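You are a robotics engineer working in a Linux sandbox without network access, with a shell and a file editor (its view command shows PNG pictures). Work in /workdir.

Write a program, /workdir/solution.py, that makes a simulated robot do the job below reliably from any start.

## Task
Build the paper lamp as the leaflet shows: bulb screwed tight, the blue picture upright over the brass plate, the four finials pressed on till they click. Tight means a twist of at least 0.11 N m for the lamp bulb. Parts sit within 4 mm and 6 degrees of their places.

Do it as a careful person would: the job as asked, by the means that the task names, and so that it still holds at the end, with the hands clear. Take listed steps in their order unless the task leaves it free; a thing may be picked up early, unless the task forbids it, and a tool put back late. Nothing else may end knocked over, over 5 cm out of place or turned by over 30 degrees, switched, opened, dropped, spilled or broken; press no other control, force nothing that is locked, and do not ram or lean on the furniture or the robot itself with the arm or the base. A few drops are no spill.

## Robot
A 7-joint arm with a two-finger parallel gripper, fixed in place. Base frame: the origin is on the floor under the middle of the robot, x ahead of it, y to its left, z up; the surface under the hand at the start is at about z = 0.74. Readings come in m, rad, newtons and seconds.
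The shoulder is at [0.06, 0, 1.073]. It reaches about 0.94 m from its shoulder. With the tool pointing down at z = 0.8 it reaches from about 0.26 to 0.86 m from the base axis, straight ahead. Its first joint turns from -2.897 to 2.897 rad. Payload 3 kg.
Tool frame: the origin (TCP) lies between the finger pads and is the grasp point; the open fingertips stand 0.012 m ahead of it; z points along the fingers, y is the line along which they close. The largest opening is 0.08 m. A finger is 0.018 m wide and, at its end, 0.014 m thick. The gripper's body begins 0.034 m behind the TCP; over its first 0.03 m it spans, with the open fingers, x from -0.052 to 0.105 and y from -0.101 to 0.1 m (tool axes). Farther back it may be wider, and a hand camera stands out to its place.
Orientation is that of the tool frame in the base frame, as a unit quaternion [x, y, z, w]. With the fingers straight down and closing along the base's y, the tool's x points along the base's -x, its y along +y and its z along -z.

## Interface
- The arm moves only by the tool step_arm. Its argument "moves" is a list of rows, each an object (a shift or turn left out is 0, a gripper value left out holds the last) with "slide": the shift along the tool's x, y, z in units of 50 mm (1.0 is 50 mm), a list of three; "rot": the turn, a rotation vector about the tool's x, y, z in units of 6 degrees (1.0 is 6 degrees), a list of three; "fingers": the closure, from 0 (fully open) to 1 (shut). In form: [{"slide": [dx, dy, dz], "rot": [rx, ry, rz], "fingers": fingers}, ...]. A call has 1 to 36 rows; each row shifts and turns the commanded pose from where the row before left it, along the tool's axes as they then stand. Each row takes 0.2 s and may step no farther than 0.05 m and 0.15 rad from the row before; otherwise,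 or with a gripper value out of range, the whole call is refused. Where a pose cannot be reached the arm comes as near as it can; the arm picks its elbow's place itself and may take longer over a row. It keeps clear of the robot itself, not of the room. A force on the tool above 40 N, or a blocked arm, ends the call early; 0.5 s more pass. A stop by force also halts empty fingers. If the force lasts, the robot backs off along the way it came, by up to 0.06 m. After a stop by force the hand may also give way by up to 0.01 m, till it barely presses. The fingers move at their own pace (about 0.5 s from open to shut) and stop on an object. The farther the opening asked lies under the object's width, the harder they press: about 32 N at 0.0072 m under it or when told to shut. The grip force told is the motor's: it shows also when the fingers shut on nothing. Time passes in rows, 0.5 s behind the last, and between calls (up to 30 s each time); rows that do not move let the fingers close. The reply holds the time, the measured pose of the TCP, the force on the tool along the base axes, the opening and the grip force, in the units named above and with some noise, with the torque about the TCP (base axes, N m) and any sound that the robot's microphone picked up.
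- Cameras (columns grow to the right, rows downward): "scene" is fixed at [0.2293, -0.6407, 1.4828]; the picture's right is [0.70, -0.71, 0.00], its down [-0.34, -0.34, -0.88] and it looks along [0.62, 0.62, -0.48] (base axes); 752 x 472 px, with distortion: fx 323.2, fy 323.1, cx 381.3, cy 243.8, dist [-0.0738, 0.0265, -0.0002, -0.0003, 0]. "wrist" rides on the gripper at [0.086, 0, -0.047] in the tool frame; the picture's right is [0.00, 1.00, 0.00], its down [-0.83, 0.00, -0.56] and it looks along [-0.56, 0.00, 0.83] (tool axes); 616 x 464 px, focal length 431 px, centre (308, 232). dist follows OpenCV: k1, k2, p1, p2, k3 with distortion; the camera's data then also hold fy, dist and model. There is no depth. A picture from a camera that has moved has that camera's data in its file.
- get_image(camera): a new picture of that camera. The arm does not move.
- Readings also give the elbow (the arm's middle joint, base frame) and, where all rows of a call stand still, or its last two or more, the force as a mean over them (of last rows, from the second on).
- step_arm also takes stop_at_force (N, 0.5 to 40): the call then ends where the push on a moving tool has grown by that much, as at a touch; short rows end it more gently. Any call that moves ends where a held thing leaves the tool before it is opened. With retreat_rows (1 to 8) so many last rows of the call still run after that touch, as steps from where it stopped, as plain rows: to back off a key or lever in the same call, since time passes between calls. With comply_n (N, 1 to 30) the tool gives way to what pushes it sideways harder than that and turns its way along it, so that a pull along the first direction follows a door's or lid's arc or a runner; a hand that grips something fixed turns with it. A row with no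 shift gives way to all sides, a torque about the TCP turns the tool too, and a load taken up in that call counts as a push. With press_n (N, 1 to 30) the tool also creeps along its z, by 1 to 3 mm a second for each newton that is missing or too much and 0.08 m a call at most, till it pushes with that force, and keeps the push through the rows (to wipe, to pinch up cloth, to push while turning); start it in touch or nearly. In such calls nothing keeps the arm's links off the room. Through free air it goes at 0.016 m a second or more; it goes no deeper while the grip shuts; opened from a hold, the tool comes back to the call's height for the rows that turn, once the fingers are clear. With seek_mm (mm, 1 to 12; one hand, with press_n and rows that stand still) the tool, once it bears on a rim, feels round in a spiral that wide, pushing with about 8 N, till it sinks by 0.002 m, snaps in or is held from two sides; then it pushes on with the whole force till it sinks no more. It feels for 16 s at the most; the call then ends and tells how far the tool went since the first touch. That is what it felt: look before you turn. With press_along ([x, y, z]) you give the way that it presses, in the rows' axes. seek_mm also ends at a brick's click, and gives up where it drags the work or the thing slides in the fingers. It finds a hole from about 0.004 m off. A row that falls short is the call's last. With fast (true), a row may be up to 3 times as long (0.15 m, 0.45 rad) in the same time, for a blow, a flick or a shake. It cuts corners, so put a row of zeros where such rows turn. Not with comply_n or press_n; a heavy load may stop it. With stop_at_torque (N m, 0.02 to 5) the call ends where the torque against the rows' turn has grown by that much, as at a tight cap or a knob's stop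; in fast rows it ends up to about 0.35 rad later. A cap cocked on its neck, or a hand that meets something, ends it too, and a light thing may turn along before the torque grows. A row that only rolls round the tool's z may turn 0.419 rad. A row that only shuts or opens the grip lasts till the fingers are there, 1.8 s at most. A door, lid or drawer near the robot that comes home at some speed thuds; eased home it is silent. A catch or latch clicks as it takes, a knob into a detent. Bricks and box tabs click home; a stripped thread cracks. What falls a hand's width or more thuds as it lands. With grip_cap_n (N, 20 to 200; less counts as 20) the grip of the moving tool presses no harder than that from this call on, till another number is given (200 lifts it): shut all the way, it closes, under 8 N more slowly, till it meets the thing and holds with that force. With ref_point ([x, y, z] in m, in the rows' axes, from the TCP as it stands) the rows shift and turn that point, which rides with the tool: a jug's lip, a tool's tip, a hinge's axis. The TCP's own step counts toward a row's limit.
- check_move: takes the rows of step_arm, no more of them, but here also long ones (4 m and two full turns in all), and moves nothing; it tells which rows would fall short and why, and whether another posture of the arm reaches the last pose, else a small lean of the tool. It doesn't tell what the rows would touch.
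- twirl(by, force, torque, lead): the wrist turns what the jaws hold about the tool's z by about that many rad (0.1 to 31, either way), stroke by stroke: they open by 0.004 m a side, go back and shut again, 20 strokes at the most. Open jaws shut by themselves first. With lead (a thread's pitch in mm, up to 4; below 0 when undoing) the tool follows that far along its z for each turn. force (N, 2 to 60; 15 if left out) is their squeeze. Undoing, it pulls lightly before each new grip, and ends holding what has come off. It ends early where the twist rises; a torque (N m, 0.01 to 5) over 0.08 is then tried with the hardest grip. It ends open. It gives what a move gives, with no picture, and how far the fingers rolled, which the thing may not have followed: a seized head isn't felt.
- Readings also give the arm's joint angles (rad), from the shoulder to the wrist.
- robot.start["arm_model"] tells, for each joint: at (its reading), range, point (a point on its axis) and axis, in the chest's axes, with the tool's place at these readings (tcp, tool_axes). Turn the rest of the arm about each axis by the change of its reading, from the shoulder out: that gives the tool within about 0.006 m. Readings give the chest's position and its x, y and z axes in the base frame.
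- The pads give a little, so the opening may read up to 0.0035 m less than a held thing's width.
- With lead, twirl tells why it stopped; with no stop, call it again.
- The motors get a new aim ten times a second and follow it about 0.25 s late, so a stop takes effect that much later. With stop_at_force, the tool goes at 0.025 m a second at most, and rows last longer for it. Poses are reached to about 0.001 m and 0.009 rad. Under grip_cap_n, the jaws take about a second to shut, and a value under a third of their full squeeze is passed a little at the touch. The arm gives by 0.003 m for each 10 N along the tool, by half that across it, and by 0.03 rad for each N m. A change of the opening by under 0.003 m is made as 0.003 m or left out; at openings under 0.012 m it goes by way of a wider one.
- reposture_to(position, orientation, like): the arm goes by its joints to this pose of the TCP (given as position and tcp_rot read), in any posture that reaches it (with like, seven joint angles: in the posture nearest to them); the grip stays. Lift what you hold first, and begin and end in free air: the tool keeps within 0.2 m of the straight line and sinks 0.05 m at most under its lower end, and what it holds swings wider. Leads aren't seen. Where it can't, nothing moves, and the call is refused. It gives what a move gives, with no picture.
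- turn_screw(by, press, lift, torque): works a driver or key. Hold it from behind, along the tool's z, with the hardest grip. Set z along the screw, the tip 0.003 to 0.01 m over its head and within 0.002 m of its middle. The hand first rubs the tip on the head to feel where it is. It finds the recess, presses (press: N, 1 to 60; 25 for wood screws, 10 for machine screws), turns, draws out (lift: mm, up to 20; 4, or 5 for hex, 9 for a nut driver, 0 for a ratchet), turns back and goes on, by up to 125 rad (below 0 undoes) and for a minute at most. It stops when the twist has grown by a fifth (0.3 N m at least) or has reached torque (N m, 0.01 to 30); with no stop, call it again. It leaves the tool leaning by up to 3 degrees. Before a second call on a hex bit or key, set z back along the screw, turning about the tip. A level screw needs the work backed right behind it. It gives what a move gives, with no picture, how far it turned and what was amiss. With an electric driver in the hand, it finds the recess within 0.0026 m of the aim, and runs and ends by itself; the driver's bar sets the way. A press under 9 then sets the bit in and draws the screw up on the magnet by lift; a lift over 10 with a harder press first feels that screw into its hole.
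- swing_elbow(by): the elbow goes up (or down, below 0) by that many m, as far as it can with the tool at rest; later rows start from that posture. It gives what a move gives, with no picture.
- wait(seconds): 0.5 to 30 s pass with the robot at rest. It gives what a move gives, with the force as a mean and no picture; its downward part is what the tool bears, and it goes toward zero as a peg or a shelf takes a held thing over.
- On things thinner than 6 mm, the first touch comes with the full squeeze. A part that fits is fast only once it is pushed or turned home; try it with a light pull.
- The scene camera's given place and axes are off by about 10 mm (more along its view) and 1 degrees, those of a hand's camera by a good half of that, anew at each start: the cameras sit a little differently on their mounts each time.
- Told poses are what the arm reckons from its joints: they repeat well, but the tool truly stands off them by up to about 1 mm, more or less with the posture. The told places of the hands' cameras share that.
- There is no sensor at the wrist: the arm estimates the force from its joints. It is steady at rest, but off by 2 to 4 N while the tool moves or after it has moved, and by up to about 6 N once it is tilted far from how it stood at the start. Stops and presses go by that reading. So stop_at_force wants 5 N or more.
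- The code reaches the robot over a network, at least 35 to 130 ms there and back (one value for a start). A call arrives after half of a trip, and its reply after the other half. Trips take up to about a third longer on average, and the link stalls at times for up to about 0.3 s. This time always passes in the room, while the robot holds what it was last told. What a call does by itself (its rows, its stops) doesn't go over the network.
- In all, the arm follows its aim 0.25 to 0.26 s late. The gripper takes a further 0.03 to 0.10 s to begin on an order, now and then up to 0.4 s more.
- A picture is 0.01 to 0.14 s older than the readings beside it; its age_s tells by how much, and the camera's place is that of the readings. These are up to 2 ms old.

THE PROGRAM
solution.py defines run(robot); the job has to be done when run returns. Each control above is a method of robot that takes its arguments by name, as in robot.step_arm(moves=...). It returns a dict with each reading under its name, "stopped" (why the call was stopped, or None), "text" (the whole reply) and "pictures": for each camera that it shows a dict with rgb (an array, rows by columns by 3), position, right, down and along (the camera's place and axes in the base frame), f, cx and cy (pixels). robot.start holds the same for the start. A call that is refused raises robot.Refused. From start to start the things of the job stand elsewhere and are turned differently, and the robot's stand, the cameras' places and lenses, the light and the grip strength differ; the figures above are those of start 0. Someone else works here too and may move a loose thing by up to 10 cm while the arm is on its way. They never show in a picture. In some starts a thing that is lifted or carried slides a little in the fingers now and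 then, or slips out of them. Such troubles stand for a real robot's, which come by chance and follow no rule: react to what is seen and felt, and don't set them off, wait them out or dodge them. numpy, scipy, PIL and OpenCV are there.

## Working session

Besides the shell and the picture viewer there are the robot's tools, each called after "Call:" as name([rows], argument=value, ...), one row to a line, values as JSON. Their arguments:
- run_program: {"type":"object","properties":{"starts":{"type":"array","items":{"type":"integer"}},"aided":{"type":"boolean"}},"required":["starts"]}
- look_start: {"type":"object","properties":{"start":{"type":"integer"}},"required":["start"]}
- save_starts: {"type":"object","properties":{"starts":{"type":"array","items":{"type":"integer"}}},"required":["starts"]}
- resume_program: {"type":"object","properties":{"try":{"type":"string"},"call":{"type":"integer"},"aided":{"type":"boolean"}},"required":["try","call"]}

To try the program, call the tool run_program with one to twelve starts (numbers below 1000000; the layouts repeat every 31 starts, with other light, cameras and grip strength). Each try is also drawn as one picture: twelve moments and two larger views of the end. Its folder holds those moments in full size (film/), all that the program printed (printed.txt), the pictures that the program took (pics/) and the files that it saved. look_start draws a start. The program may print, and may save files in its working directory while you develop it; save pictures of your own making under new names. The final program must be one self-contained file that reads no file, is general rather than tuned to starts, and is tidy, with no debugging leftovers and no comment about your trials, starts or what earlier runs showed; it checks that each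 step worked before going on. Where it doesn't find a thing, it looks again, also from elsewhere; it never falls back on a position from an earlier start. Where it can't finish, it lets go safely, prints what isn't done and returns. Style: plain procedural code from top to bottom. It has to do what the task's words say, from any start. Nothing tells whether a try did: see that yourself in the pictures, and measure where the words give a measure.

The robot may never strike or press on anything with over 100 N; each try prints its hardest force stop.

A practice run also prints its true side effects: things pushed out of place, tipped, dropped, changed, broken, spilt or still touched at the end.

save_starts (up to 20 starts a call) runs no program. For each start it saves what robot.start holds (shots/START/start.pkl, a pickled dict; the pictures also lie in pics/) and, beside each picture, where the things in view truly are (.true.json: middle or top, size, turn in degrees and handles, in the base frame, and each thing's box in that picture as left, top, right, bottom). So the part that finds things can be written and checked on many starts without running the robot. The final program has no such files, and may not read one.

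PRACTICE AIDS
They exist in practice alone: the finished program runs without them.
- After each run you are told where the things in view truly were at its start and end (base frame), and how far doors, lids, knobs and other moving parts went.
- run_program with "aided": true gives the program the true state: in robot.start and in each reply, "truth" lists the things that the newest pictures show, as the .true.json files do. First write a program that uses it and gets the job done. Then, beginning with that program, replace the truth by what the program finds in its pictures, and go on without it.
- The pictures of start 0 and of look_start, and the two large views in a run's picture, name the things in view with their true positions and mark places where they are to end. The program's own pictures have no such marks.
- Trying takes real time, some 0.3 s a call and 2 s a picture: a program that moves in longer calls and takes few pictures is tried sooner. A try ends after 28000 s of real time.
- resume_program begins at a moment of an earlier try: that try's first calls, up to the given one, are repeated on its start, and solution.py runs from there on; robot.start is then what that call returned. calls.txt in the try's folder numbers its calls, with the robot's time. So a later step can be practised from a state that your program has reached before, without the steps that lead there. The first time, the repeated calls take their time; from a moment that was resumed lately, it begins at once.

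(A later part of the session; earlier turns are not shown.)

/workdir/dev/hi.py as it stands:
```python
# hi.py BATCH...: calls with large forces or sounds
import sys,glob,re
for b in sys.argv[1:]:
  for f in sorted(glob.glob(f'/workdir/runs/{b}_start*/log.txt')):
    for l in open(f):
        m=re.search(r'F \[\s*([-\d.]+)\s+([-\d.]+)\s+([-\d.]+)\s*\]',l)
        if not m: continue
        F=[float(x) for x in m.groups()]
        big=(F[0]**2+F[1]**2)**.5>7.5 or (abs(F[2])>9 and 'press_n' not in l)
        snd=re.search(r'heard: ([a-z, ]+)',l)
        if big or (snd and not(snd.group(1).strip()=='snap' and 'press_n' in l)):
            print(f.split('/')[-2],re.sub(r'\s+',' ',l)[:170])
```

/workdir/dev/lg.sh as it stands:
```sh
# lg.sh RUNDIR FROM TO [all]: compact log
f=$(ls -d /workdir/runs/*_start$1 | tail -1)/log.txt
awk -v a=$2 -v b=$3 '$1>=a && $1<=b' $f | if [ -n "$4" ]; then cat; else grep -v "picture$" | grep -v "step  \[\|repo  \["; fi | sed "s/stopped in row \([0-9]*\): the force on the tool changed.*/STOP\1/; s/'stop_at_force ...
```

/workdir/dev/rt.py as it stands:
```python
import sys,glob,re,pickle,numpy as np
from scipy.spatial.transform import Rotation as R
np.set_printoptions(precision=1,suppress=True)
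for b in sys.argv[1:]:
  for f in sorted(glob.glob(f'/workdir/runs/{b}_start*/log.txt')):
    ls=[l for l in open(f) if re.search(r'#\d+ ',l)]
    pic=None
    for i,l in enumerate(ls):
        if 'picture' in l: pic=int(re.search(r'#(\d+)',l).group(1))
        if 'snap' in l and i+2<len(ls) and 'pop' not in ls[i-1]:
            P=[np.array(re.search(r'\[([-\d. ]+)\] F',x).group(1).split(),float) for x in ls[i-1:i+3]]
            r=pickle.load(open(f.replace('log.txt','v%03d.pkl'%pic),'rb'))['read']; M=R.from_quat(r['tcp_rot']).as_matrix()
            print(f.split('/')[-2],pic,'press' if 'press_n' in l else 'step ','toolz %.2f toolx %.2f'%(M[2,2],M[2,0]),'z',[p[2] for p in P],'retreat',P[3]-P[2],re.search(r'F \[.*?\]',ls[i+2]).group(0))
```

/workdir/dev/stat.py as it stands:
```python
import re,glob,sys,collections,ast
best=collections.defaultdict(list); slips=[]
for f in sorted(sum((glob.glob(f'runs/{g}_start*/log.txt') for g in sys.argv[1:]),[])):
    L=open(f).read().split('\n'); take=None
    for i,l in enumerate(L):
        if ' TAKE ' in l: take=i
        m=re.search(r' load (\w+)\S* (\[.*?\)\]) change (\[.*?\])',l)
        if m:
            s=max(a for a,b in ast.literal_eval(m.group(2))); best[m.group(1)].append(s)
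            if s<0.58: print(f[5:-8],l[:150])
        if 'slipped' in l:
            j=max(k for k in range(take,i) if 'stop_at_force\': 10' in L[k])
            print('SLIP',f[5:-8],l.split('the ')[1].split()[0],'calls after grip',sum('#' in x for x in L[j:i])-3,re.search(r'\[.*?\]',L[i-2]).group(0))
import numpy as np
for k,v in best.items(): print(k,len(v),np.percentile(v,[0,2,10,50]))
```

Call:
run_program(starts=[490,491,493,465,466,467,468,469,470,471,472,474])

```text
start 490: the program ran to its end; ended at 868 s after 464 calls; force stops 0; side effects: none; picture: runs/032_start490/film.png
truly, at the start (base frame, m): paper lamp base middle [0.566, 0.188, 0.767], turned 25.0 degrees; lamp post middle [0.7, 0.465, 0.847], turned 0.0 degrees; lamp post middle [0.7, 0.415, 0.847], turned -90.0 degrees; lamp post middle [0.7, 0.365, 0.847], turned 90.0 degrees; lamp post middle [0.7, 0.315, 0.847], turned 180.0 degrees; white lattice panel middle [0.713, -0.17, 0.825], turned -90.0 degrees; white lattice panel middle [0.663, -0.17, 0.825], turned -90.0 degrees; white lattice panel middle [0.617, -0.17, 0.825], turned -90.0 degrees; blue picture panel middle [0.563, -0.17, 0.825], turned -90.0 degrees; lamp top frame middle [0.541, 0.504, 0.769], turned -153.0 degrees; lamp bulb middle [0.468, 0.006, 0.755], turned 173.0 degrees; brass finial middle [0.528, -0.064, 0.749], turned 161.0 degrees; brass finial middle [0.775, -0.083, 0.749], turned 56.0 degrees; brass finial middle [0.625, 0.01, 0.749], turned -125.0 degrees; brass finial middle [0.777, 0.087, 0.749], turned 159.0 degrees
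truly, at the end (base frame, m): paper lamp base middle [0.566, 0.188, 0.767], turned 25.0 degrees; lamp post middle [0.536, 0.108, 0.858], turned 25.0 degrees; lamp post middle [0.486, 0.217, 0.857], turned -65.0 degrees; lamp post middle [0.646, 0.159, 0.857], turned 115.0 degrees; lamp post middle [0.595, 0.267, 0.858], turned -156.0 degrees; white lattice panel middle [0.62, 0.212, 0.853], turned 115.0 degrees; white lattice panel middle [0.54, 0.242, 0.853], turned -155.0 degrees; blue picture panel middle [0.59, 0.133, 0.853], turned 25.0 degrees; lamp top frame middle [0.565, 0.188, 0.963], turned -156.0 degrees; brass finial middle [0.595, 0.267, 0.962], turned 112.0 degrees; brass finial middle [0.536, 0.108, 0.962], turned -120.0 degrees; brass finial middle [0.486, 0.217, 0.962], turned 141.0 degrees; brass finial middle [0.646, 0.159, 0.962], turned -95.0 degrees
868 The lamp is built.

start 491: the program ran to its end; ended at 906 s after 502 calls; force stops 0; side effects: none; picture: runs/032_start491/film.png
truly, at the start (base frame, m): paper lamp base middle [0.76, 0.009, 0.767], turned 48.0 degrees; lamp post middle [0.75, 0.365, 0.847], turned 0.0 degrees; lamp post middle [0.75, 0.315, 0.847], turned -90.0 degrees; lamp post middle [0.75, 0.265, 0.847], turned 90.0 degrees; lamp post middle [0.75, 0.215, 0.847], turned 180.0 degrees; white lattice panel middle [0.763, -0.27, 0.825], turned -90.0 degrees; white lattice panel middle [0.713, -0.27, 0.825], turned -90.0 degrees; white lattice panel middle [0.667, -0.27, 0.825], turned -90.0 degrees; blue picture panel middle [0.613, -0.27, 0.825], turned -90.0 degrees; lamp top frame middle [0.612, 0.293, 0.769], turned 171.0 degrees; lamp bulb middle [0.587, -0.03, 0.755], turned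 52.0 degrees; brass finial middle [0.612, 0.129, 0.749], turned 94.0 degrees; brass finial middle [0.475, 0.065, 0.749], turned -32.0 degrees; brass finial middle [0.685, -0.147, 0.749], turned -169.0 degrees
truly, at the end (base frame, m): paper lamp base middle [0.727, 0.009, 0.767], turned 55.0 degrees; lamp post middle [0.644, -0.007, 0.857], turned -35.0 degrees; lamp post middle [0.712, 0.092, 0.857], turned -125.0 degrees; lamp post middle [0.742, -0.075, 0.857], turned 55.0 degrees; lamp post middle [0.811, 0.023, 0.858], turned 145.0 degrees; white lattice panel middle [0.763, 0.058, 0.853], turned 145.0 degrees; white lattice panel middle [0.678, 0.043, 0.853], turned -125.0 degrees; white lattice panel middle [0.693, -0.041, 0.853], turned -35.0 degrees; blue picture panel middle [0.776, -0.027, 0.853], turned 55.0 degrees; lamp top frame middle [0.728, 0.009, 0.963], turned -125.0 degrees; brass finial middle [0.742, -0.075, 0.962], turned -102.0 degrees; brass finial middle [0.644, -0.007, 0.962], turned -123.0 degrees; brass finial middle [0.712, 0.092, 0.962], turned 101.0 degrees; brass finial middle [0.811, 0.023, 0.962], turned -110.0 degrees
636 Trouble: the fingers did not get hold of the frame.
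906 The lamp is built.

start 493: the program ran to its end; ended at 961 s after 549 calls; force stops 0; side effects: none; picture: runs/032_start493/film.png
truly, at the start (base frame, m): paper lamp base middle [0.545, 0.078, 0.767], turned 64.0 degrees; lamp post middle [0.7, 0.465, 0.847], turned 0.0 degrees; lamp post middle [0.7, 0.415, 0.847], turned -90.0 degrees; lamp post middle [0.7, 0.365, 0.847], turned 90.0 degrees; lamp post middle [0.7, 0.315, 0.847], turned 180.0 degrees; white lattice panel middle [0.713, -0.17, 0.825], turned -90.0 degrees; white lattice panel middle [0.663, -0.17, 0.825], turned -90.0 degrees; white lattice panel middle [0.617, -0.17, 0.825], turned -90.0 degrees; blue picture panel middle [0.563, -0.17, 0.825], turned -90.0 degrees; lamp top frame middle [0.532, 0.469, 0.769], turned -180.0 degrees; lamp bulb middle [0.809, 0.046, 0.755], turned 4.0 degrees; brass finial middle [0.604, 0.26, 0.749], turned -18.0 degrees; brass finial middle [0.689, 0.213, 0.749], turned -110.0 degrees; brass finial middle [0.485, 0.281, 0.749], turned 1.0 degrees
truly, at the end (base frame, m): paper lamp base middle [0.544, 0.078, 0.767], turned 60.0 degrees; lamp post middle [0.462, 0.056, 0.858], turned -30.0 degrees; lamp post middle [0.522, 0.16, 0.857], turned -120.0 degrees; lamp post middle [0.567, -0.003, 0.857], turned 60.0 degrees; lamp post middle [0.626, 0.101, 0.858], turned 150.0 degrees; white lattice panel middle [0.574, 0.131, 0.853], turned 150.0 degrees; white lattice panel middle [0.515, 0.026, 0.853], turned -29.0 degrees; white lattice panel middle [0.492, 0.108, 0.853], turned -120.0 degrees; blue picture panel middle [0.597, 0.049, 0.853], turned 61.0 degrees; lamp top frame middle [0.545, 0.078, 0.963], turned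 -120.0 degrees; brass finial middle [0.567, -0.003, 0.962], turned -62.0 degrees; brass finial middle [0.462, 0.056, 0.962], turned -112.0 degrees; brass finial middle [0.626, 0.101, 0.962], turned -49.0 degrees; brass finial middle [0.522, 0.16, 0.962], turned -123.0 degrees
586 Trouble: the fingers did not get hold of the frame.
671 Trouble: the finial slipped out of the fingers.
877 Trouble: the finial is not where it should be.
961 The lamp is built.

start 465: the program ran to its end; ended at 947 s after 514 calls; force stops 0; side effects: none; picture: runs/032_start465/film.png
truly, at the start (base frame, m): paper lamp base middle [0.605, -0.013, 0.767], turned 91.0 degrees; lamp post middle [0.7, 0.365, 0.847], turned 0.0 degrees; lamp post middle [0.7, 0.315, 0.847], turned -90.0 degrees; lamp post middle [0.7, 0.265, 0.847], turned 90.0 degrees; lamp post middle [0.7, 0.215, 0.847], turned 180.0 degrees; white lattice panel middle [0.713, -0.27, 0.825], turned -90.0 degrees; white lattice panel middle [0.663, -0.27, 0.825], turned -90.0 degrees; white lattice panel middle [0.617, -0.27, 0.825], turned -90.0 degrees; blue picture panel middle [0.563, -0.27, 0.825], turned -90.0 degrees; lamp top frame middle [0.549, 0.401, 0.769], turned -4.0 degrees; lamp bulb middle [0.487, -0.247, 0.755], turned -71.0 degrees; brass finial middle [0.454, 0.196, 0.749], turned -39.0 degrees; brass finial middle [0.567, 0.148, 0.749], turned 143.0 degrees; brass finial middle [0.68, 0.107, 0.749], turned -169.0 degrees; brass finial middle [0.488, -0.082, 0.749], turned -15.0 degrees
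truly, at the end (base frame, m): paper lamp base middle [0.605, -0.049, 0.767], turned 98.0 degrees; lamp post middle [0.656, 0.019, 0.858], turned -172.0 degrees; lamp post middle [0.537, 0.003, 0.857], turned -82.0 degrees; lamp post middle [0.673, -0.1, 0.857], turned 99.0 degrees; lamp post middle [0.554, -0.116, 0.858], turned 8.0 degrees; white lattice panel middle [0.596, 0.011, 0.853], turned -172.0 degrees; white lattice panel middle [0.546, -0.056, 0.853], turned -82.0 degrees; white lattice panel middle [0.613, -0.109, 0.853], turned 8.0 degrees; blue picture panel middle [0.664, -0.04, 0.853], turned 98.0 degrees; lamp top frame middle [0.605, -0.049, 0.963], turned -82.0 degrees; brass finial middle [0.537, 0.003, 0.962], turned 123.0 degrees; brass finial middle [0.673, -0.1, 0.962], turned -79.0 degrees; brass finial middle [0.553, -0.117, 0.962], turned -86.0 degrees; brass finial middle [0.656, 0.019, 0.962], turned 55.0 degrees; paper lamp leaflet middle [0.876, 0.007, 0.873], turned -104.0 degrees
149 Trouble: the fingers did not get hold of the finial.
946 The lamp is built.

start 466: the program ran to its end; ended at 870 s after 475 calls; force stops 0; side effects: none; picture: runs/032_start466/film.png
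truly, at the start (base frame, m): paper lamp base middle [0.729, -0.036, 0.767], turned -73.0 degrees; lamp post middle [0.8, 0.415, 0.847], turned 0.0 degrees; lamp post middle [0.8, 0.365, 0.847], turned -90.0 degrees; lamp post middle [0.8, 0.315, 0.847], turned 90.0 degrees; lamp post middle [0.8, 0.265, 0.847], turned 180.0 degrees; white lattice panel middle [0.813, -0.22, 0.825], turned -90.0 degrees; white lattice panel middle [0.763, -0.22, 0.825], turned -90.0 degrees; white lattice panel middle [0.717, -0.22, 0.825], turned -90.0 degrees; blue picture panel middle [0.663, -0.22, 0.825], turned -90.0 degrees; lamp top frame middle [0.678, 0.466, 0.769], turned -74.0 degrees; lamp bulb middle [0.574, 0.203, 0.755], turned 163.0 degrees; brass finial middle [0.717, 0.186, 0.749], turned -13.0 degrees; brass finial middle [0.586, 0.278, 0.749], turned 26.0 degrees; brass finial middle [0.558, 0.01, 0.749], turned -64.0 degrees; brass finial middle [0.619, 0.115, 0.749], turned 31.0 degrees
truly, at the end (base frame, m): paper lamp base middle [0.728, -0.032, 0.767], turned -74.0 degrees; lamp post middle [0.654, 0.009, 0.857], turned -74.0 degrees; lamp post middle [0.687, -0.106, 0.858], turned 16.0 degrees; lamp post middle [0.77, 0.042, 0.858], turned -164.0 degrees; lamp post middle [0.803, -0.073, 0.857], turned 106.0 degrees; white lattice panel middle [0.745, -0.09, 0.853], turned 17.0 degrees; white lattice panel middle [0.787, -0.017, 0.853], turned 106.0 degrees; white lattice panel middle [0.713, 0.026, 0.853], turned -164.0 degrees; blue picture panel middle [0.671, -0.049, 0.853], turned -74.0 degrees; lamp top frame middle [0.728, -0.032, 0.963], turned -74.0 degrees; brass finial middle [0.77, 0.043, 0.962], turned 106.0 degrees; brass finial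 middle [0.803, -0.073, 0.962], turned 24.0 degrees; brass finial middle [0.654, 0.009, 0.962], turned 137.0 degrees; brass finial middle [0.687, -0.107, 0.962], turned -99.0 degrees; paper lamp leaflet middle [0.994, -0.013, 0.873], turned -94.0 degrees
870 The lamp is built.

start 467: the program ran to its end; ended at 874 s after 460 calls; force stops 0; side effects: none; picture: runs/032_start467/film.png
truly, at the start (base frame, m): paper lamp base middle [0.614, 0.057, 0.767], turned 178.0 degrees; lamp post middle [0.75, 0.365, 0.847], turned 0.0 degrees; lamp post middle [0.75, 0.315, 0.847], turned -90.0 degrees; lamp post middle [0.75, 0.265, 0.847], turned 90.0 degrees; lamp post middle [0.75, 0.215, 0.847], turned 180.0 degrees; white lattice panel middle [0.763, -0.27, 0.825], turned -90.0 degrees; white lattice panel middle [0.713, -0.27, 0.825], turned -90.0 degrees; white lattice panel middle [0.667, -0.27, 0.825], turned -90.0 degrees; blue picture panel middle [0.613, -0.27, 0.825], turned -90.0 degrees; lamp top frame middle [0.589, 0.359, 0.769], turned 117.0 degrees; lamp bulb middle [0.736, -0.055, 0.755], turned 132.0 degrees; brass finial middle [0.829, 0.019, 0.749], turned -104.0 degrees; brass finial middle [0.481, -0.205, 0.749], turned -84.0 degrees; brass finial middle [0.802, -0.196, 0.749], turned 126.0 degrees; brass finial middle [0.643, -0.114, 0.749], turned 92.0 degrees
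truly, at the end (base frame, m): paper lamp base middle [0.613, 0.057, 0.767], turned 178.0 degrees; lamp post middle [0.551, -0.001, 0.857], turned -2.0 degrees; lamp post middle [0.555, 0.119, 0.858], turned -92.0 degrees; lamp post middle [0.671, -0.004, 0.858], turned 89.0 degrees; lamp post middle [0.675, 0.116, 0.857], turned 179.0 degrees; white lattice panel middle [0.554, 0.06, 0.853], turned -92.0 degrees; white lattice panel middle [0.611, -0.002, 0.853], turned -2.0 degrees; white lattice panel middle [0.673, 0.056, 0.853], turned 88.0 degrees; blue picture panel middle [0.615, 0.117, 0.853], turned 178.0 degrees; lamp top frame middle [0.613, 0.057, 0.963], turned 178.0 degrees; lamp bulb middle [0.613, 0.057, 0.807], turned 85.0 degrees; brass finial middle [0.551, -0.001, 0.962], turned -84.0 degrees; brass finial middle [0.675, 0.116, 0.962], turned 91.0 degrees; brass finial middle [0.555, 0.119, 0.962], turned 143.0 degrees; brass finial middle [0.671, -0.004, 0.962], turned -60.0 degrees
873 The lamp is built.

start 468: the program ran to its end; ended at 887 s after 487 calls; force stops 0; side effects: none; picture: runs/032_start468/film.png
truly, at the start (base frame, m): paper lamp base middle [0.77, 0.043, 0.767], turned -98.0 degrees; lamp post middle [0.75, 0.515, 0.847], turned 0.0 degrees; lamp post middle [0.75, 0.465, 0.847], turned -90.0 degrees; lamp post middle [0.75, 0.415, 0.847], turned 90.0 degrees; lamp post middle [0.75, 0.365, 0.847], turned 180.0 degrees; white lattice panel middle [0.763, -0.12, 0.825], turned -90.0 degrees; white lattice panel middle [0.713, -0.12, 0.825], turned -90.0 degrees; white lattice panel middle [0.667, -0.12, 0.825], turned -90.0 degrees; blue picture panel middle [0.613, -0.12, 0.825], turned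 -90.0 degrees; lamp top frame middle [0.607, 0.472, 0.769], turned 61.0 degrees; lamp bulb middle [0.546, 0.084, 0.755], turned 146.0 degrees; brass finial middle [0.764, 0.18, 0.749], turned -160.0 degrees; brass finial middle [0.727, 0.244, 0.749], turned -5.0 degrees; brass finial middle [0.496, -0.064, 0.749], turned 4.0 degrees; brass finial middle [0.467, -0.125, 0.749], turned 86.0 degrees
truly, at the end (base frame, m): paper lamp base middle [0.721, 0.073, 0.767], turned -105.0 degrees; lamp post middle [0.648, 0.031, 0.857], turned -15.0 degrees; lamp post middle [0.679, 0.147, 0.858], turned -107.0 degrees; lamp post middle [0.763, -0.001, 0.858], turned 74.0 degrees; lamp post middle [0.795, 0.115, 0.857], turned 165.0 degrees; white lattice panel middle [0.737, 0.131, 0.853], turned 164.0 degrees; white lattice panel middle [0.779, 0.057, 0.853], turned 75.0 degrees; white lattice panel middle [0.706, 0.015, 0.853], turned -15.0 degrees; blue picture panel middle [0.663, 0.09, 0.853], turned -105.0 degrees; lamp top frame middle [0.721, 0.073, 0.963], turned 74.0 degrees; brass finial middle [0.795, 0.115, 0.962], turned -1.0 degrees; brass finial middle [0.679, 0.148, 0.962], turned 62.0 degrees; brass finial middle [0.763, -0.001, 0.962], turned -109.0 degrees; brass finial middle [0.648, 0.031, 0.962], turned -129.0 degrees
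886 The lamp is built.

start 469: the program ran to its end; ended at 1005 s after 519 calls; force stops 0; side effects: none; picture: runs/032_start469/film.png
truly, at the start (base frame, m): paper lamp base middle [0.693, 0.157, 0.767], turned -81.0 degrees; lamp post middle [0.75, 0.465, 0.847], turned -90.0 degrees; lamp post middle [0.75, 0.415, 0.847], turned 90.0 degrees; lamp post middle [0.75, 0.365, 0.847], turned 180.0 degrees; white lattice panel middle [0.763, -0.12, 0.825], turned -90.0 degrees; white lattice panel middle [0.713, -0.12, 0.825], turned -90.0 degrees; white lattice panel middle [0.667, -0.12, 0.825], turned -90.0 degrees; blue picture panel middle [0.613, -0.12, 0.825], turned -90.0 degrees; lamp top frame middle [0.604, 0.4, 0.769], turned -97.0 degrees; lamp bulb middle [0.491, 0.069, 0.755], turned -37.0 degrees; brass finial middle [0.818, 0.192, 0.749], turned 28.0 degrees; brass finial middle [0.52, 0.209, 0.749], turned -46.0 degrees; brass finial middle [0.55, 0.081, 0.749], turned 116.0 degrees; brass finial middle [0.463, 0.39, 0.749], turned -140.0 degrees
truly, at the end (base frame, m): paper lamp base middle [0.693, 0.157, 0.767], turned -83.0 degrees; lamp post middle [0.641, 0.089, 0.857], turned 7.0 degrees; lamp post middle [0.625, 0.209, 0.857], turned -83.0 degrees; lamp post middle [0.76, 0.105, 0.858], turned 97.0 degrees; lamp post middle [0.744, 0.224, 0.857], turned -172.0 degrees; white lattice panel middle [0.751, 0.165, 0.853], turned 97.0 degrees; white lattice panel middle [0.684, 0.216, 0.853], turned -172.0 degrees; white lattice panel middle [0.7, 0.097, 0.853], turned 7.0 degrees; blue picture panel middle [0.633, 0.15, 0.853], turned -83.0 degrees; lamp top frame middle [0.693, 0.157, 0.963], turned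 -83.0 degrees; brass finial middle [0.76, 0.105, 0.962], turned -66.0 degrees; brass finial middle [0.625, 0.209, 0.962], turned 100.0 degrees; brass finial middle [0.641, 0.089, 0.962], turned -149.0 degrees; brass finial middle [0.744, 0.224, 0.962], turned -47.0 degrees; paper lamp leaflet middle [0.965, 0.26, 0.873], turned -86.0 degrees
807 Trouble: the finial is not where it should be.
1005 The lamp is built.

start 470: the program ran to its end; ended at 887 s after 487 calls; force stops 0; side effects: none; picture: runs/032_start470/film.png
truly, at the start (base frame, m): paper lamp base middle [0.637, 0.099, 0.767], turned 138.0 degrees; lamp post middle [0.75, 0.415, 0.847], turned 0.0 degrees; lamp post middle [0.75, 0.365, 0.847], turned -90.0 degrees; lamp post middle [0.75, 0.315, 0.847], turned 90.0 degrees; lamp post middle [0.75, 0.265, 0.847], turned 180.0 degrees; white lattice panel middle [0.763, -0.22, 0.825], turned -90.0 degrees; white lattice panel middle [0.713, -0.22, 0.825], turned -90.0 degrees; white lattice panel middle [0.667, -0.22, 0.825], turned -90.0 degrees; blue picture panel middle [0.613, -0.22, 0.825], turned -90.0 degrees; lamp top frame middle [0.568, 0.409, 0.769], turned -104.0 degrees; lamp bulb middle [0.796, 0.003, 0.755], turned 179.0 degrees; brass finial middle [0.613, -0.117, 0.749], turned -53.0 degrees; brass finial middle [0.688, -0.101, 0.749], turned -9.0 degrees; brass finial middle [0.491, 0.009, 0.749], turned -96.0 degrees; brass finial middle [0.753, -0.103, 0.749], turned -94.0 degrees
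truly, at the end (base frame, m): paper lamp base middle [0.637, 0.099, 0.767], turned 138.0 degrees; lamp post middle [0.552, 0.096, 0.857], turned -42.0 degrees; lamp post middle [0.633, 0.184, 0.858], turned -131.0 degrees; lamp post middle [0.641, 0.015, 0.858], turned 47.0 degrees; lamp post middle [0.722, 0.103, 0.857], turned 137.0 degrees; white lattice panel middle [0.593, 0.14, 0.853], turned -132.0 degrees; white lattice panel middle [0.681, 0.059, 0.853], turned 47.0 degrees; white lattice panel middle [0.597, 0.055, 0.853], turned -42.0 degrees; blue picture panel middle [0.678, 0.143, 0.853], turned 137.0 degrees; lamp top frame middle [0.636, 0.1, 0.963], turned 138.0 degrees; lamp bulb middle [0.637, 0.099, 0.807], turned 84.0 degrees; brass finial middle [0.552, 0.096, 0.962], turned 142.0 degrees; brass finial middle [0.641, 0.015, 0.962], turned -57.0 degrees; brass finial middle [0.633, 0.184, 0.962], turned 130.0 degrees; brass finial middle [0.722, 0.103, 0.962], turned 126.0 degrees
887 The lamp is built.

start 471: the program ran to its end; ended at 910 s after 484 calls; force stops 0; side effects: none; picture: runs/032_start471/film.png
truly, at the start (base frame, m): paper lamp base middle [0.723, -0.031, 0.767], turned -81.0 degrees; lamp post middle [0.75, 0.415, 0.847], turned 0.0 degrees; lamp post middle [0.75, 0.365, 0.847], turned -90.0 degrees; lamp post middle [0.75, 0.315, 0.847], turned 90.0 degrees; lamp post middle [0.75, 0.265, 0.847], turned 180.0 degrees; white lattice panel middle [0.763, -0.22, 0.825], turned -90.0 degrees; white lattice panel middle [0.713, -0.22, 0.825], turned -90.0 degrees; white lattice panel middle [0.667, -0.22, 0.825], turned -90.0 degrees; blue picture panel middle [0.613, -0.22, 0.825], turned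 -90.0 degrees; lamp top frame middle [0.612, 0.47, 0.769], turned -6.0 degrees; lamp bulb middle [0.704, -0.316, 0.755], turned -178.0 degrees; brass finial middle [0.764, 0.108, 0.749], turned -118.0 degrees; brass finial middle [0.605, 0.176, 0.749], turned -173.0 degrees; brass finial middle [0.664, 0.173, 0.749], turned -127.0 degrees; brass finial middle [0.56, 0.352, 0.749], turned -78.0 degrees
truly, at the end (base frame, m): paper lamp base middle [0.722, -0.031, 0.767], turned -81.0 degrees; lamp post middle [0.672, -0.1, 0.857], turned 10.0 degrees; lamp post middle [0.653, 0.019, 0.857], turned -81.0 degrees; lamp post middle [0.791, -0.081, 0.857], turned 99.0 degrees; lamp post middle [0.772, 0.038, 0.857], turned -171.0 degrees; white lattice panel middle [0.731, -0.09, 0.853], turned 9.0 degrees; white lattice panel middle [0.781, -0.021, 0.853], turned 99.0 degrees; white lattice panel middle [0.713, 0.029, 0.853], turned -171.0 degrees; blue picture panel middle [0.663, -0.04, 0.853], turned -82.0 degrees; lamp top frame middle [0.722, -0.031, 0.963], turned -80.0 degrees; brass finial middle [0.791, -0.081, 0.962], turned 4.0 degrees; brass finial middle [0.672, -0.1, 0.962], turned -119.0 degrees; brass finial middle [0.772, 0.038, 0.962], turned 103.0 degrees; brass finial middle [0.653, 0.019, 0.962], turned 124.0 degrees; paper lamp leaflet middle [0.981, 0.03, 0.873], turned -92.0 degrees
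910 The lamp is built.

start 472: the program ran to its end; ended at 940 s after 508 calls; force stops 0; side effects: none; picture: runs/032_start472/film.png
truly, at the start (base frame, m): paper lamp base middle [0.647, 0.042, 0.767], turned -88.0 degrees; lamp post middle [0.7, 0.515, 0.847], turned 0.0 degrees; lamp post middle [0.7, 0.465, 0.847], turned -90.0 degrees; lamp post middle [0.7, 0.415, 0.847], turned 90.0 degrees; lamp post middle [0.7, 0.365, 0.847], turned 180.0 degrees; white lattice panel middle [0.713, -0.12, 0.825], turned -90.0 degrees; white lattice panel middle [0.663, -0.12, 0.825], turned -90.0 degrees; white lattice panel middle [0.617, -0.12, 0.825], turned -90.0 degrees; blue picture panel middle [0.563, -0.12, 0.825], turned -90.0 degrees; lamp top frame middle [0.517, 0.419, 0.769], turned 11.0 degrees; lamp bulb middle [0.456, 0.129, 0.755], turned -156.0 degrees; brass finial middle [0.609, 0.222, 0.749], turned 20.0 degrees; brass finial middle [0.65, 0.287, 0.749], turned 173.0 degrees; brass finial middle [0.708, 0.182, 0.749], turned -38.0 degrees; brass finial middle [0.765, 0.179, 0.749], turned 79.0 degrees
truly, at the end (base frame, m): paper lamp base middle [0.647, 0.07, 0.767], turned -80.0 degrees; lamp post middle [0.599, 0.002, 0.858], turned 9.0 degrees; lamp post middle [0.578, 0.119, 0.857], turned -79.0 degrees; lamp post middle [0.716, 0.021, 0.857], turned 100.0 degrees; lamp post middle [0.696, 0.14, 0.858], turned -171.0 degrees; white lattice panel middle [0.657, 0.012, 0.853], turned 9.0 degrees; white lattice panel middle [0.706, 0.08, 0.853], turned 100.0 degrees; white lattice panel middle [0.637, 0.13, 0.853], turned -170.0 degrees; blue picture panel middle [0.588, 0.06, 0.853], turned -80.0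 degrees; lamp top frame middle [0.647, 0.071, 0.963], turned -80.0 degrees; brass finial middle [0.599, 0.002, 0.962], turned -94.0 degrees; brass finial middle [0.696, 0.139, 0.962], turned 100.0 degrees; brass finial middle [0.578, 0.119, 0.962], turned 93.0 degrees; brass finial middle [0.716, 0.021, 0.962], turned -111.0 degrees
842 Trouble: the finial is not where it should be.
940 The lamp is built.

start 474: the program ran to its end; ended at 989 s after 518 calls; force stops 0; side effects: none; picture: runs/032_start474/film.png
truly, at the start (base frame, m): paper lamp base middle [0.65, 0.125, 0.767], turned 96.0 degrees; lamp post middle [0.75, 0.415, 0.847], turned 0.0 degrees; lamp post middle [0.75, 0.365, 0.847], turned -90.0 degrees; lamp post middle [0.75, 0.315, 0.847], turned 90.0 degrees; lamp post middle [0.75, 0.265, 0.847], turned 180.0 degrees; white lattice panel middle [0.763, -0.22, 0.825], turned -90.0 degrees; white lattice panel middle [0.713, -0.22, 0.825], turned -90.0 degrees; white lattice panel middle [0.667, -0.22, 0.825], turned -90.0 degrees; blue picture panel middle [0.613, -0.22, 0.825], turned -90.0 degrees; lamp top frame middle [0.576, 0.449, 0.769], turned -129.0 degrees; lamp bulb middle [0.532, -0.207, 0.755], turned 83.0 degrees; brass finial middle [0.663, 0.281, 0.749], turned 40.0 degrees; brass finial middle [0.775, 0.07, 0.749], turned 142.0 degrees; brass finial middle [0.499, 0.149, 0.749], turned -110.0 degrees; brass finial middle [0.54, 0.261, 0.749], turned -58.0 degrees
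truly, at the end (base frame, m): paper lamp base middle [0.65, 0.125, 0.767], turned 96.0 degrees; lamp post middle [0.597, 0.059, 0.857], turned 5.0 degrees; lamp post middle [0.585, 0.178, 0.858], turned -84.0 degrees; lamp post middle [0.716, 0.071, 0.858], turned 96.0 degrees; lamp post middle [0.704, 0.191, 0.857], turned -173.0 degrees; white lattice panel middle [0.644, 0.184, 0.853], turned -174.0 degrees; white lattice panel middle [0.591, 0.119, 0.853], turned -84.0 degrees; white lattice panel middle [0.656, 0.065, 0.853], turned 6.0 degrees; blue picture panel middle [0.71, 0.132, 0.853], turned 96.0 degrees; lamp top frame middle [0.65, 0.125, 0.963], turned -84.0 degrees; brass finial middle [0.585, 0.178, 0.962], turned 90.0 degrees; brass finial middle [0.704, 0.191, 0.962], turned 126.0 degrees; brass finial middle [0.597, 0.059, 0.962], turned -71.0 degrees; brass finial middle [0.716, 0.071, 0.962], turned -85.0 degrees
173 Trouble: the bulb has moved.
988 The lamp is built.
```

```bash
cd /workdir; python3 dev/hi.py 032 | grep -v "g 29\|g 3[012]\|heard: snap', 'stopped"; echo; bash dev/lg.sh 491 620 637 all; echo; bash dev/lg.sh 493 570 587 all; echo; bash dev/lg.sh 465 135 150 all; echo; for a in "493 866 920" "469 796 850" "472 830 885" "474 165 210"; do bash dev/lg.sh $a; echo; done
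```

```text
032_start468  197.5 #109 step {'stop_at_force': 6} [721.4 72.9 831.4] F [-1. 8. -0.] g 36.0 ['stopped in row 7: the force on the tool changed by as much as was asked; th'] 

 621.7 #316 picture
 621.7 follow base True [(0.85, 1401)] 
 621.7 sits panel:0 True (0.81, 146)
 621.7 TAKE frame at [613.88 292.42 739.99] lean 0 skew 0 w 40
 621.7 #317 step [ 638.4 8.6 1134.3] F [2. 0. 2.] g 39.5 
 623.1 #318 repo [613.7 292.7 920.1] F [1. 1. 2.] g 39.5 
 627.4 #319 step [614.4 292.5 857.6] F [-0. -0. 2.] g 39.5 
 629.8 #321 picture
 629.8 follow frame True [(0.72, 987)] 
 629.8 #322 step [613.3 291.9 822.5] F [0. 0. 2.] g 39.5 
 630.9 #323 step {saf: 10} [613.8 291.5 787.6] F [0. 1. 2.] g 39.5 
 633.0 #324 step [613.8 291.4 787.6] F [0. 2. 2.] g 0.0 
 634.0 #325 step [613.8 291.4 787.7] F [0. 1. 3.] g 39.9 
 635.0 #326 step [613.7 291.1 858.1] F [0. 2. 2.] g 39.9 
 636.1 PRINT Trouble: the fingers did not get hold of the frame.
 636.1 #327 repo [ 443. 187.2 1210. ] F [0. 0. 2.] g 39.9 

 573.1 #290 picture
 573.1 follow base True [(0.93, 1517)] 
 573.1 sits panel:0 True (0.92, 190)
 573.1 TAKE frame at [533.02 468.8 740. ] lean 0 skew 0 w 40
 573.1 #291 step [ 455.8 78.1 1134.8] F [2. 0. 1.] g 39.6 
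 574.9 #292 repo [533. 468.4 857.8] F [-0. -0. 1.] g 39.6 
 580.2 #294 picture
 580.2 follow frame True [(0.74, 992)] 
 580.2 #295 step [533.1 469.1 823.3] F [1. 0. 2.] g 39.6 
 581.3 #296 step {saf: 10} [532.8 469. 787.6] F [-0. 0. 1.] g 39.6 
 583.5 #297 step [532.8 468.9 787.6] F [-0. 0. 1.] g 0.0 
 584.4 #298 step [532.8 468.9 787.5] F [-0. 0. 1.] g 40.1 
 585.4 #299 step [533.2 468.4 856.8] F [ 1. 0. -0.] g 40.1 
 586.5 PRINT Trouble: the fingers did not get hold of the frame.
 586.5 #300 repo [ 442.3 188. 1210.3] F [ 0. -0. 1.] g 40.1 

 136.6 #68 repo [680.3 108.1 980.3] F [-1. -0. 1.] g 34.0 
 138.7 #69 step [680.1 107.1 824.1] F [-0. 0. -0.] g 34.0 
 142.6 #71 picture
 142.6 follow finial:1 True [(0.93, 168)] 
 142.6 #72 step [681.4 107.4 789.2] F [1. 0. 0.] g 34.0 
 143.8 #73 step {saf: 10} [681.3 107.2 753.5] F [-0. -1. 1.] g 34.0 
 146.0 #74 step [681.3 107.2 753.8] F [ 0. -1. 2.] g 0.0 
 147.0 #75 step [681.3 107.2 753.9] F [ 0. -1. 2.] g 34.0 
 147.9 #76 step [680.7 107.2 823.6] F [0. 0. 0.] g 34.0 
 149.1 PRINT Trouble: the fingers did not get hold of the finial.
 149.1 #77 step [680.4 107.1 919.4] F [-1. -0. 0.] g 34.0 

 866.3 TAKE finial:3 at [628.3 256.07 749. ] lean 0 skew 0 w 34
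 877.0 follow finial:3 False [(0.45, 86)] 
 877.0 PRINT Trouble: the finial is not where it should be.
 905.5 follow base True [(0.74, 2635)] 
 912.6 follow finial:3 False [(0.42, 47)] 
 912.6 search finial:3 True [(0.98, 412), (0.61, 257)] [622.7 284.32 749. ]
 912.6 TAKE finial:3 at [622.7 284.32 749. ] lean 0 skew 0 w 34

 807.1 follow finial:2 False [(0.02, 3)] 
 807.1 PRINT Trouble: the finial is not where it should be.
 833.9 follow base True [(0.76, 3711)] 
 833.9 follow finial:1 True [(0.97, 164)] 
 841.3 follow finial:2 False [(0.0, 0)] 
 841.3 search finial:2 True [(0.93, 325), (0.93, 325), (0.93, 325)] [525.73 138.57 749. ]
 841.3 TAKE finial:1 at [555.62 66.98 749. ] lean 30 skew 15 w 34

 831.2 PUT DOWN [593.55 252.47 749. ]
 832.2 #440 step {saf: 6} [608. 260.4 766.3] F [ 0. -0. 0.] g 31.5 
 833.8 #441 step {saf: 6} [607.5 260.5 753.3] F [ 1. -0. 1.] g 31.5 ['STOP17
 837.8 lower rest -0.3
 841.6 follow finial:2 False [(0.4, 75)] 
 841.6 PRINT Trouble: the finial is not where it should be.
 872.2 follow base True [(0.66, 3390)] 
 879.6 follow finial:2 True [(0.94, 103)] 
 879.6 TAKE finial:2 at [596.38 248.06 749. ] lean 0 skew 0 w 34

 172.8 follow bulb True [(0.98, 210)] 
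 172.8 PRINT Trouble: the bulb has moved.
 198.4 follow base True [(0.89, 2663)] 
 198.4 follow frame True [(0.99, 2667)] 
 198.4 follow bulb True [(0.87, 473)] 
 198.4 follow finial:0 True [(0.99, 226)] 
 198.4 follow finial:1 True [(1.0, 337)] 
 198.4 follow finial:2 True [(0.99, 290)] 
 198.4 follow finial:3 True [(0.97, 265)] 
 198.4 SITE [650.81 124.81 773.08] from [650.81 124.81 773.08]
 198.4 TAKE bulb at [632.57 -23.94 746.83] lean 0 skew 0 w 56
```

```bash
cd /workdir && grep -h "snap" runs/032_*/log.txt | grep -o "stop_at_force': [0-9]*" | sort | uniq -c; python3 dev/rt.py 032 | sed 's/np.float64//g; s/[()]//g' | cut -c5-150
```

```text
      7 stop_at_force': 13
     36 stop_at_force': 14
      5 stop_at_force': 20
start465 403 step  toolz -0.00 toolx 1.00 z [960.3, 959.1, 959.1, 973.9] retreat [  8.7 -57.1  14.8] F [ 0. -2. -1.]
start465 428 step  toolz 0.00 toolx 1.00 z [958.8, 957.5, 957.2, 972.6] retreat [-30.1  49.8  15.4] F [1. 1. 0.]
start465 454 step  toolz -0.00 toolx 1.00 z [958.6, 957.4, 957.4, 971.9] retreat [15.1 56.6 14.5] F [1. 1. 0.]
start465 497 step  toolz -0.00 toolx 1.00 z [961.0, 959.8, 959.7, 974.7] retreat [-15.1 -56.8  15. ] F [-0.  0.  0.]
start466 383 step  toolz -1.00 toolx 0.00 z [963.4, 962.4, 962.3, 1022.4] retreat [-0.4  0.1 60.1] F [ 0. -2.  1.]
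start466 409 step  toolz -0.26 toolx 0.97 z [963.5, 962.0, 961.4, 977.5] retreat [-15.3  56.   16.1] F [1. 1. 0.]
start466 435 step  toolz 0.26 toolx 0.97 z [963.7, 962.3, 962.3, 977.6] retreat [-36.7  46.1  15.3] F [ 2.  2. -0.]
start466 459 step  toolz -0.50 toolx -0.87 z [964.6, 963.1, 962.2, 992.3] retreat [ -6.3 -51.2  30.1] F [ 0. -2. -0.]
start467 350 step  toolz -0.26 toolx 0.97 z [961.8, 960.2, 960.3, 976.1] retreat [ 1.6 57.2 15.8] F [-2.  2.  1.]
start467 377 step  toolz -0.00 toolx 1.00 z [961.4, 960.5, 960.7, 975.6] retreat [ -2.5 -57.5  14.9] F [-1.  3. -1.]
start467 401 step  toolz 0.00 toolx 1.00 z [960.2, 959.4, 959.5, 974.7] retreat [-24.5 -52.3  15.2] F [-1.  3. -2.]
start467 444 step  toolz -0.00 toolx 1.00 z [961.3, 960.2, 960.6, 975.2] retreat [-20.2  53.9  14.6] F [-2.  2. -1.]
start468 379 step  toolz -1.00 toolx 0.00 z [963.5, 962.3, 962.3, 1023.0] retreat [-0.1 -0.4 60.7] F [-0.  0. -0.]
start468 402 step  toolz 0.00 toolx -1.00 z [960.5, 959.1, 958.6, 974.5] retreat [-15.8 -56.4  15.9] F [-2.  1. -3.]
start468 426 step  toolz -0.00 toolx -1.00 z [959.1, 957.8, 957.7, 972.6] retreat [-35.5 -45.4  14.9] F [-1.  3. -3.]
start468 468 step  toolz -0.00 toolx 1.00 z [961.3, 960.4, 960.5, 975.3] retreat [-8.4 57.  14.8] F [-2.  4.  2.]
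start469 356 step  toolz -1.00 toolx -0.00 z [962.7, 961.7, 961.5, 1022.3] retreat [ 0.  -0.3 60.8] F [ 1.  0. -3.]
start469 380 step  toolz 0.00 toolx -1.00 z [960.4, 959.2, 959.6, 975.3] retreat [  6.9 -57.3  15.7] F [ 3.  1. -6.]
start469 455 step  toolz 0.00 toolx -1.00 z [959.9, 958.7, 958.7, 974.1] retreat [-36.3 -46.3  15.4] F [ 4. -1. -6.]
start469 502 step  toolz 0.00 toolx 1.00 z [959.3, 958.1, 958.0, 973.0] retreat [-30.2  50.5  15. ] F [ 4. -2. -5.]
start470 396 step  toolz -0.97 toolx 0.26 z [965.5, 964.6, 964.5, 1022.4] retreat [10.2 11.9 57.9] F [ 3.  0. -0.]
start470 420 step  toolz 0.00 toolx 1.00 z [961.6, 960.5, 960.7, 975.7] retreat [-43.9  39.2  15. ] F [ 4. -2. -2.]
start470 448 step  toolz -0.00 toolx -1.00 z [960.3, 958.7, 958.6, 973.2] retreat [  2.8 -58.4  14.6] F [ 3.  0. -3.]
start470 474 step  toolz 0.00 toolx 1.00 z [960.7, 959.7, 959.6, 974.3] retreat [-25.2  52.8  14.7] F [ 4. -2. -1.]
start471 372 step  toolz -1.00 toolx 0.00 z [963.7, 962.4, 962.8, 1023.1] retreat [ 0.   0.3 60.3] F [ 2.  0. -2.]
start471 397 step  toolz -0.00 toolx 1.00 z [991.1, 989.9, 1029.1, 1028.9] retreat [ 0.   0.1 -0.2] F [ 0.  1. -2.]
start471 430 step  toolz 0.00 toolx 1.00 z [990.8, 990.0, 1029.8, 1029.7] retreat [ 0.1  0.  -0.1] F [ 1.  1. -2.]
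start471 466 step  toolz 0.00 toolx -1.00 z [956.6, 955.4, 955.9, 970.0] retreat [-13.6 -56.2  14.1] F [ 0.  4. -1.]
start472 366 step  toolz -0.26 toolx -0.97 z [961.0, 959.4, 959.2, 974.7] retreat [ 10.1 -56.9  15.5] F [-3. -2.  0.]
start472 393 step  toolz -0.00 toolx 1.00 z [960.3, 958.8, 958.4, 973.3] retreat [-10.2  56.9  14.9] F [3. 1. 0.]
start472 416 step  toolz -0.00 toolx 1.00 z [960.8, 960.3, 960.4, 975.2] retreat [-31.2  49.2  14.8] F [ 2. -0.  1.]
start472 489 step  toolz -0.00 toolx -1.00 z [960.2, 959.2, 959.4, 974.1] retreat [-33.5 -47.   14.7] F [-1. -2.  1.]
start474 377 step  toolz -0.26 toolx 0.97 z [962.8, 961.6, 961.7, 977.2] retreat [-6.6 57.6 15.5] F [-2. -2.  0.]
start474 406 step  toolz -0.00 toolx -1.00 z [959.0, 957.8, 958.0, 972.7] retreat [  6.  -58.1  14.7] F [-1.  6. -2.]
start474 455 step  toolz 0.00 toolx 1.00 z [959.3, 958.2, 958.1, 973.2] retreat [-16.8 -55.5  15.1] F [-1.  6. -3.]
start474 502 step  toolz 0.00 toolx 1.00 z [960.4, 959.4, 959.4, 973.9] retreat [-27.9  50.8  14.5] F [-2. -1.  1.]
start490 332 step  toolz 0.00 toolx 1.00 z [960.4, 959.1, 959.1, 974.3] retreat [ 23.5 -52.7  15.2] F [-0.  5.  0.]
start490 355 step  toolz -0.00 toolx 1.00 z [959.9, 958.8, 958.8, 973.2] retreat [-24.5  52.6  14.4] F [4. 2. 1.]
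start490 403 step  toolz -1.00 toolx -0.00 z [963.4, 959.8, 959.7, 1019.3] retreat [ 0.3  0.4 59.6] F [3. 1. 0.]
start490 448 step  toolz -0.00 toolx -1.00 z [959.5, 958.1, 958.0, 972.3] retreat [  1.8 -57.9  14.3] F [ 0.  5. -0.]
start491 412 step  toolz -1.00 toolx -0.00 z [963.6, 962.3, 962.3, 1022.2] retreat [ 0.7  0.4 59.9] F [1. 0. 2.]
start491 437 step  toolz 0.00 toolx 1.00 z [960.9, 959.5, 959.6, 973.8] retreat [-9.7 57.3 14.2] F [1. 4. 4.]
start491 462 step  toolz -0.26 toolx -0.97 z [961.0, 959.8, 959.5, 974.3] retreat [-12.6 -57.3  14.8] F [-2. -2.  2.]
start491 486 step  toolz -0.26 toolx -0.97 z [963.0, 961.9, 962.3, 978.4] retreat [-33.5 -47.7  16.1] F [-2. -1.  1.]
start493 398 step  toolz -0.26 toolx 0.97 z [963.0, 961.9, 961.9, 977.5] retreat [ 35.3 -46.2  15.6] F [-3. -2. -2.]
start493 426 step  toolz 0.26 toolx 0.97 z [961.2, 960.1, 960.6, 976.1] retreat [-28.9 -50.4  15.5] F [-3. -4.  1.]
start493 475 step  toolz 0.00 toolx 1.00 z [960.3, 959.5, 959.5, 973.4] retreat [ -7.8 -57.5  13.9] F [-4. -4. -2.]
start493 533 step  toolz 0.00 toolx 1.00 z [959.5, 958.8, 958.9, 973.5] retreat [-35.4  46.   14.6] F [-1. -0.  3.]
```

```bash
cd /workdir && grep -n "#39[0-9] \|#40[0-9] \|#41[0-9] " runs/032_start471/log.txt | sed 's/stopped in row \([0-9]*\): the force on the tool changed.*/STOP\1/; s/  */ /g' | cut -c1-150 | sed -n 7,32p; grep -h "search frame" runs/032_start491/log.txt runs/032_start493/log.txt | cut -c1-150;  grep -h "search finial" runs/032_start465/log.txt | cut -c1-150; bash dev/lg.sh 468 185 225 all; python3 dev/stat.py 032 | tail -30
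```

```text
463: 754.7 #397 picture
466: 754.7 #398 step {'stop_at_force': 8} [770.8 44.6 986. ] F [ 0. 1. -2.] g 17.0 
467: 756.4 #399 step [769.9 43.9 983.8] F [-0. 1. -2.] g 17.0 
468: 757.2 #400 step [770.7 44.5 981.9] F [-1. 1. -2.] g 17.0 
469: 758.0 #401 step [770.5 43. 979.7] F [-1. 1. -2.] g 17.0 
470: 758.8 #402 step {'stop_at_force': 5} [770.6 43. 959.7] F [-2. 0. 1.] g 17.0 
472: 763.5 #403 step {'stop_at_force': 6} [770.4 43.2 959.7] F [-2. 1. 1.] g 17.0 ['STOP5
474: 765.1 #404 step {'stop_at_force': 14} [771.2 43.3 955.9] F [-3. 0. 2.] g 17.0 ['STOP13
475: 768.3 #405 step {'stop_at_force': 20} [771.2 43.3 955.7] F [-2. 0. 1.] g 17.0 ['STOP14
476: 771.6 #406 step [771.1 44.1 956.3] F [-1. 0. 3.] g 33.7 
477: 772.6 #407 step [761.1 100.6 969.6] F [-2. -0. -3.] g 34.0 
478: 773.9 #408 step [761.1 100.6 969.8] F [-2. -1. -2.] g 0.0 
479: 775.0 #409 step [ 760.8 100. 1039.3] F [-2. 1. -2.] g 0.0 
480: 776.3 #410 repo [ 745. 49. 1026.3] F [-1. 2. -0.] g 0.0 
481: 777.6 #411 repo [ 742.3 42.2 1025.5] F [ 0. 0. -2.] g 0.0 
482: 779.0 #412 repo [ 765.4 39.5 1020.8] F [ 1. 1. -0.] g 0.0 
483: 780.4 #413 step {'stop_at_force': 6} [765.6 39.3 991.1] F [0. 1. 0.] g 0.0 ['STOP19
484: 784.9 #414 step {'stop_at_force': 20} [767. 39.5 989.9] F [1. 1. 2.] g 0.0 ['heard: snap', 'STOP18
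485: 789.0 #415 step [ 764.9 39.2 1029.1] F [ 0. 1. -2.] g 0.0 
487: 790.6 #416 step [ 764.9 39.3 1028.9] F [ 0. 1. -2.] g 34.0 
488: 792.9 #417 repo [558.9 355.6 920.1] F [-0. 1. 0.] g 34.0 
489: 794.9 #418 step [559.9 355.6 824.4] F [0. 1. 0.] g 34.0 
  52.4 search frame True [(0.85, 3647), (0.8, 3374)] [613.88 292.42 739.99]
 667.5 search frame True [(0.9, 3805), (0.83, 3471)] [619.56 356.26 739.99]
  51.3 search frame True [(0.91, 2615), (0.84, 2412)] [533.02 468.8  740.  ]
 618.9 search frame True [(0.92, 3514), (0.84, 3284)] [563.42 538.03 739.99]
  55.9 search finial:0 True [(0.97, 604), (0.55, 337)] [472.1  -78.21 749.  ]
  55.9 search finial:1 True [(0.98, 776), (0.62, 486)] [695.34 109.82 748.99]
  55.9 search finial:2 True [(0.92, 424), (0.66, 298)] [441.52 204.73 749.  ]
  55.9 search finial:3 True [(0.96, 773), (0.58, 459)] [579.11 137.65 748.99]
 183.6 search finial:1 True [(0.92, 428), (0.67, 308)] [784.83 145.09 749.  ]
 187.1 #101 step [722. 72.9 873.9] F [-2. 5. 1.] g 36.0 
 189.3 #103 picture
 189.3 load bulb [(1.0, 99), (1.0, 98), (1.0, 97), (0.12, 11), (0.01, 0), (0.7, 68), (0.12, 11), (0.22, 24), (0.31, 36), (1.0, 98)] change [-0.66 -0.01 -0.12] [ 0. -0. 0.
 189.3 follow base True [(0.93, 322)] 
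 189.3 #104 step {saf: 8} [721.8 73. 858.5] F [-2. 3. 1.] g 36.0 
 190.9 #105 step [721.8 72.9 856.2] F [-1. 4. 1.] g 36.0 
 191.6 #106 step [721.8 72.5 854.1] F [-1. 3. 0.] g 36.0 
 192.4 #107 step [721.8 72.8 852.7] F [-1. 4. 0.] g 36.0 
 193.2 #108 step {saf: 5} [721.8 72.7 837. ] F [-2. 5. 0.] g 36.0 ['STOP19
 197.5 enter True 5.8
 197.5 #109 step {saf: 6} [721.4 72.9 831.4] F [-1. 8. -0.] g 36.0 ['STOP7
 199.4 lower rest 0.2
 199.4 #110 step [722.5 71.9 831.2] F [-3. 3. -0.] g 56.0 
 200.3 #111 step [698.5 124.2 846.9] F [-1. 4. 0.] g 56.0 
 201.7 #112 repo [ 632.2 73.4 1035.6] F [-1. 0. -0.] g 56.0 
 205.5 #114 picture
 205.5 follow base True [(0.93, 928)] 
 205.5 sits bulb True (1.0, 108)
 205.5 #115 step [ 632.2 73.3 1035.3] F [-1. 1. -1.] g 56.0 
 206.5 #116 repo [721.8 71.8 900.1] F [ 0. 0. -1.] g 56.0 
 209.9 #118 picture
 209.9 follow base True [(0.98, 1092)] 
 209.9 #119 step {saf: 10} [721.6 72.1 830.6] F [0. 1. 0.] g 56.0 
 213.4 #120 twir {'by': 25, 'force': 15, 'torque': 0.2, 'lead': 3} [721.5 73.1 822.3] F [-0. 1. 0.] g 56.2 ['fingers rolled: 18.012', 'strokes: 8', 'stopped: the twist at
032_start469  694.6 load finial:3 [(0.54, 60), (0.5, 53), (0.28, 26), (0.14, 12), (0.22, 20), (0.34, 45), (0.33, 56), (0.37, 59), (0.24, 42), (0.53, 59)] change [-
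SLIP 032_start493 finial calls after grip 2 [731.3 263.8 914.5]
bulb 12 [1. 1. 1. 1.]
post 48 [0.7    0.7564 0.794  0.895 ]
panel 96 [0.88  0.889 0.93  1.   ]
frame 12 [0.82   0.8222 0.831  0.895 ]
finial 55 [0.54 0.6  0.67 0.79]
```

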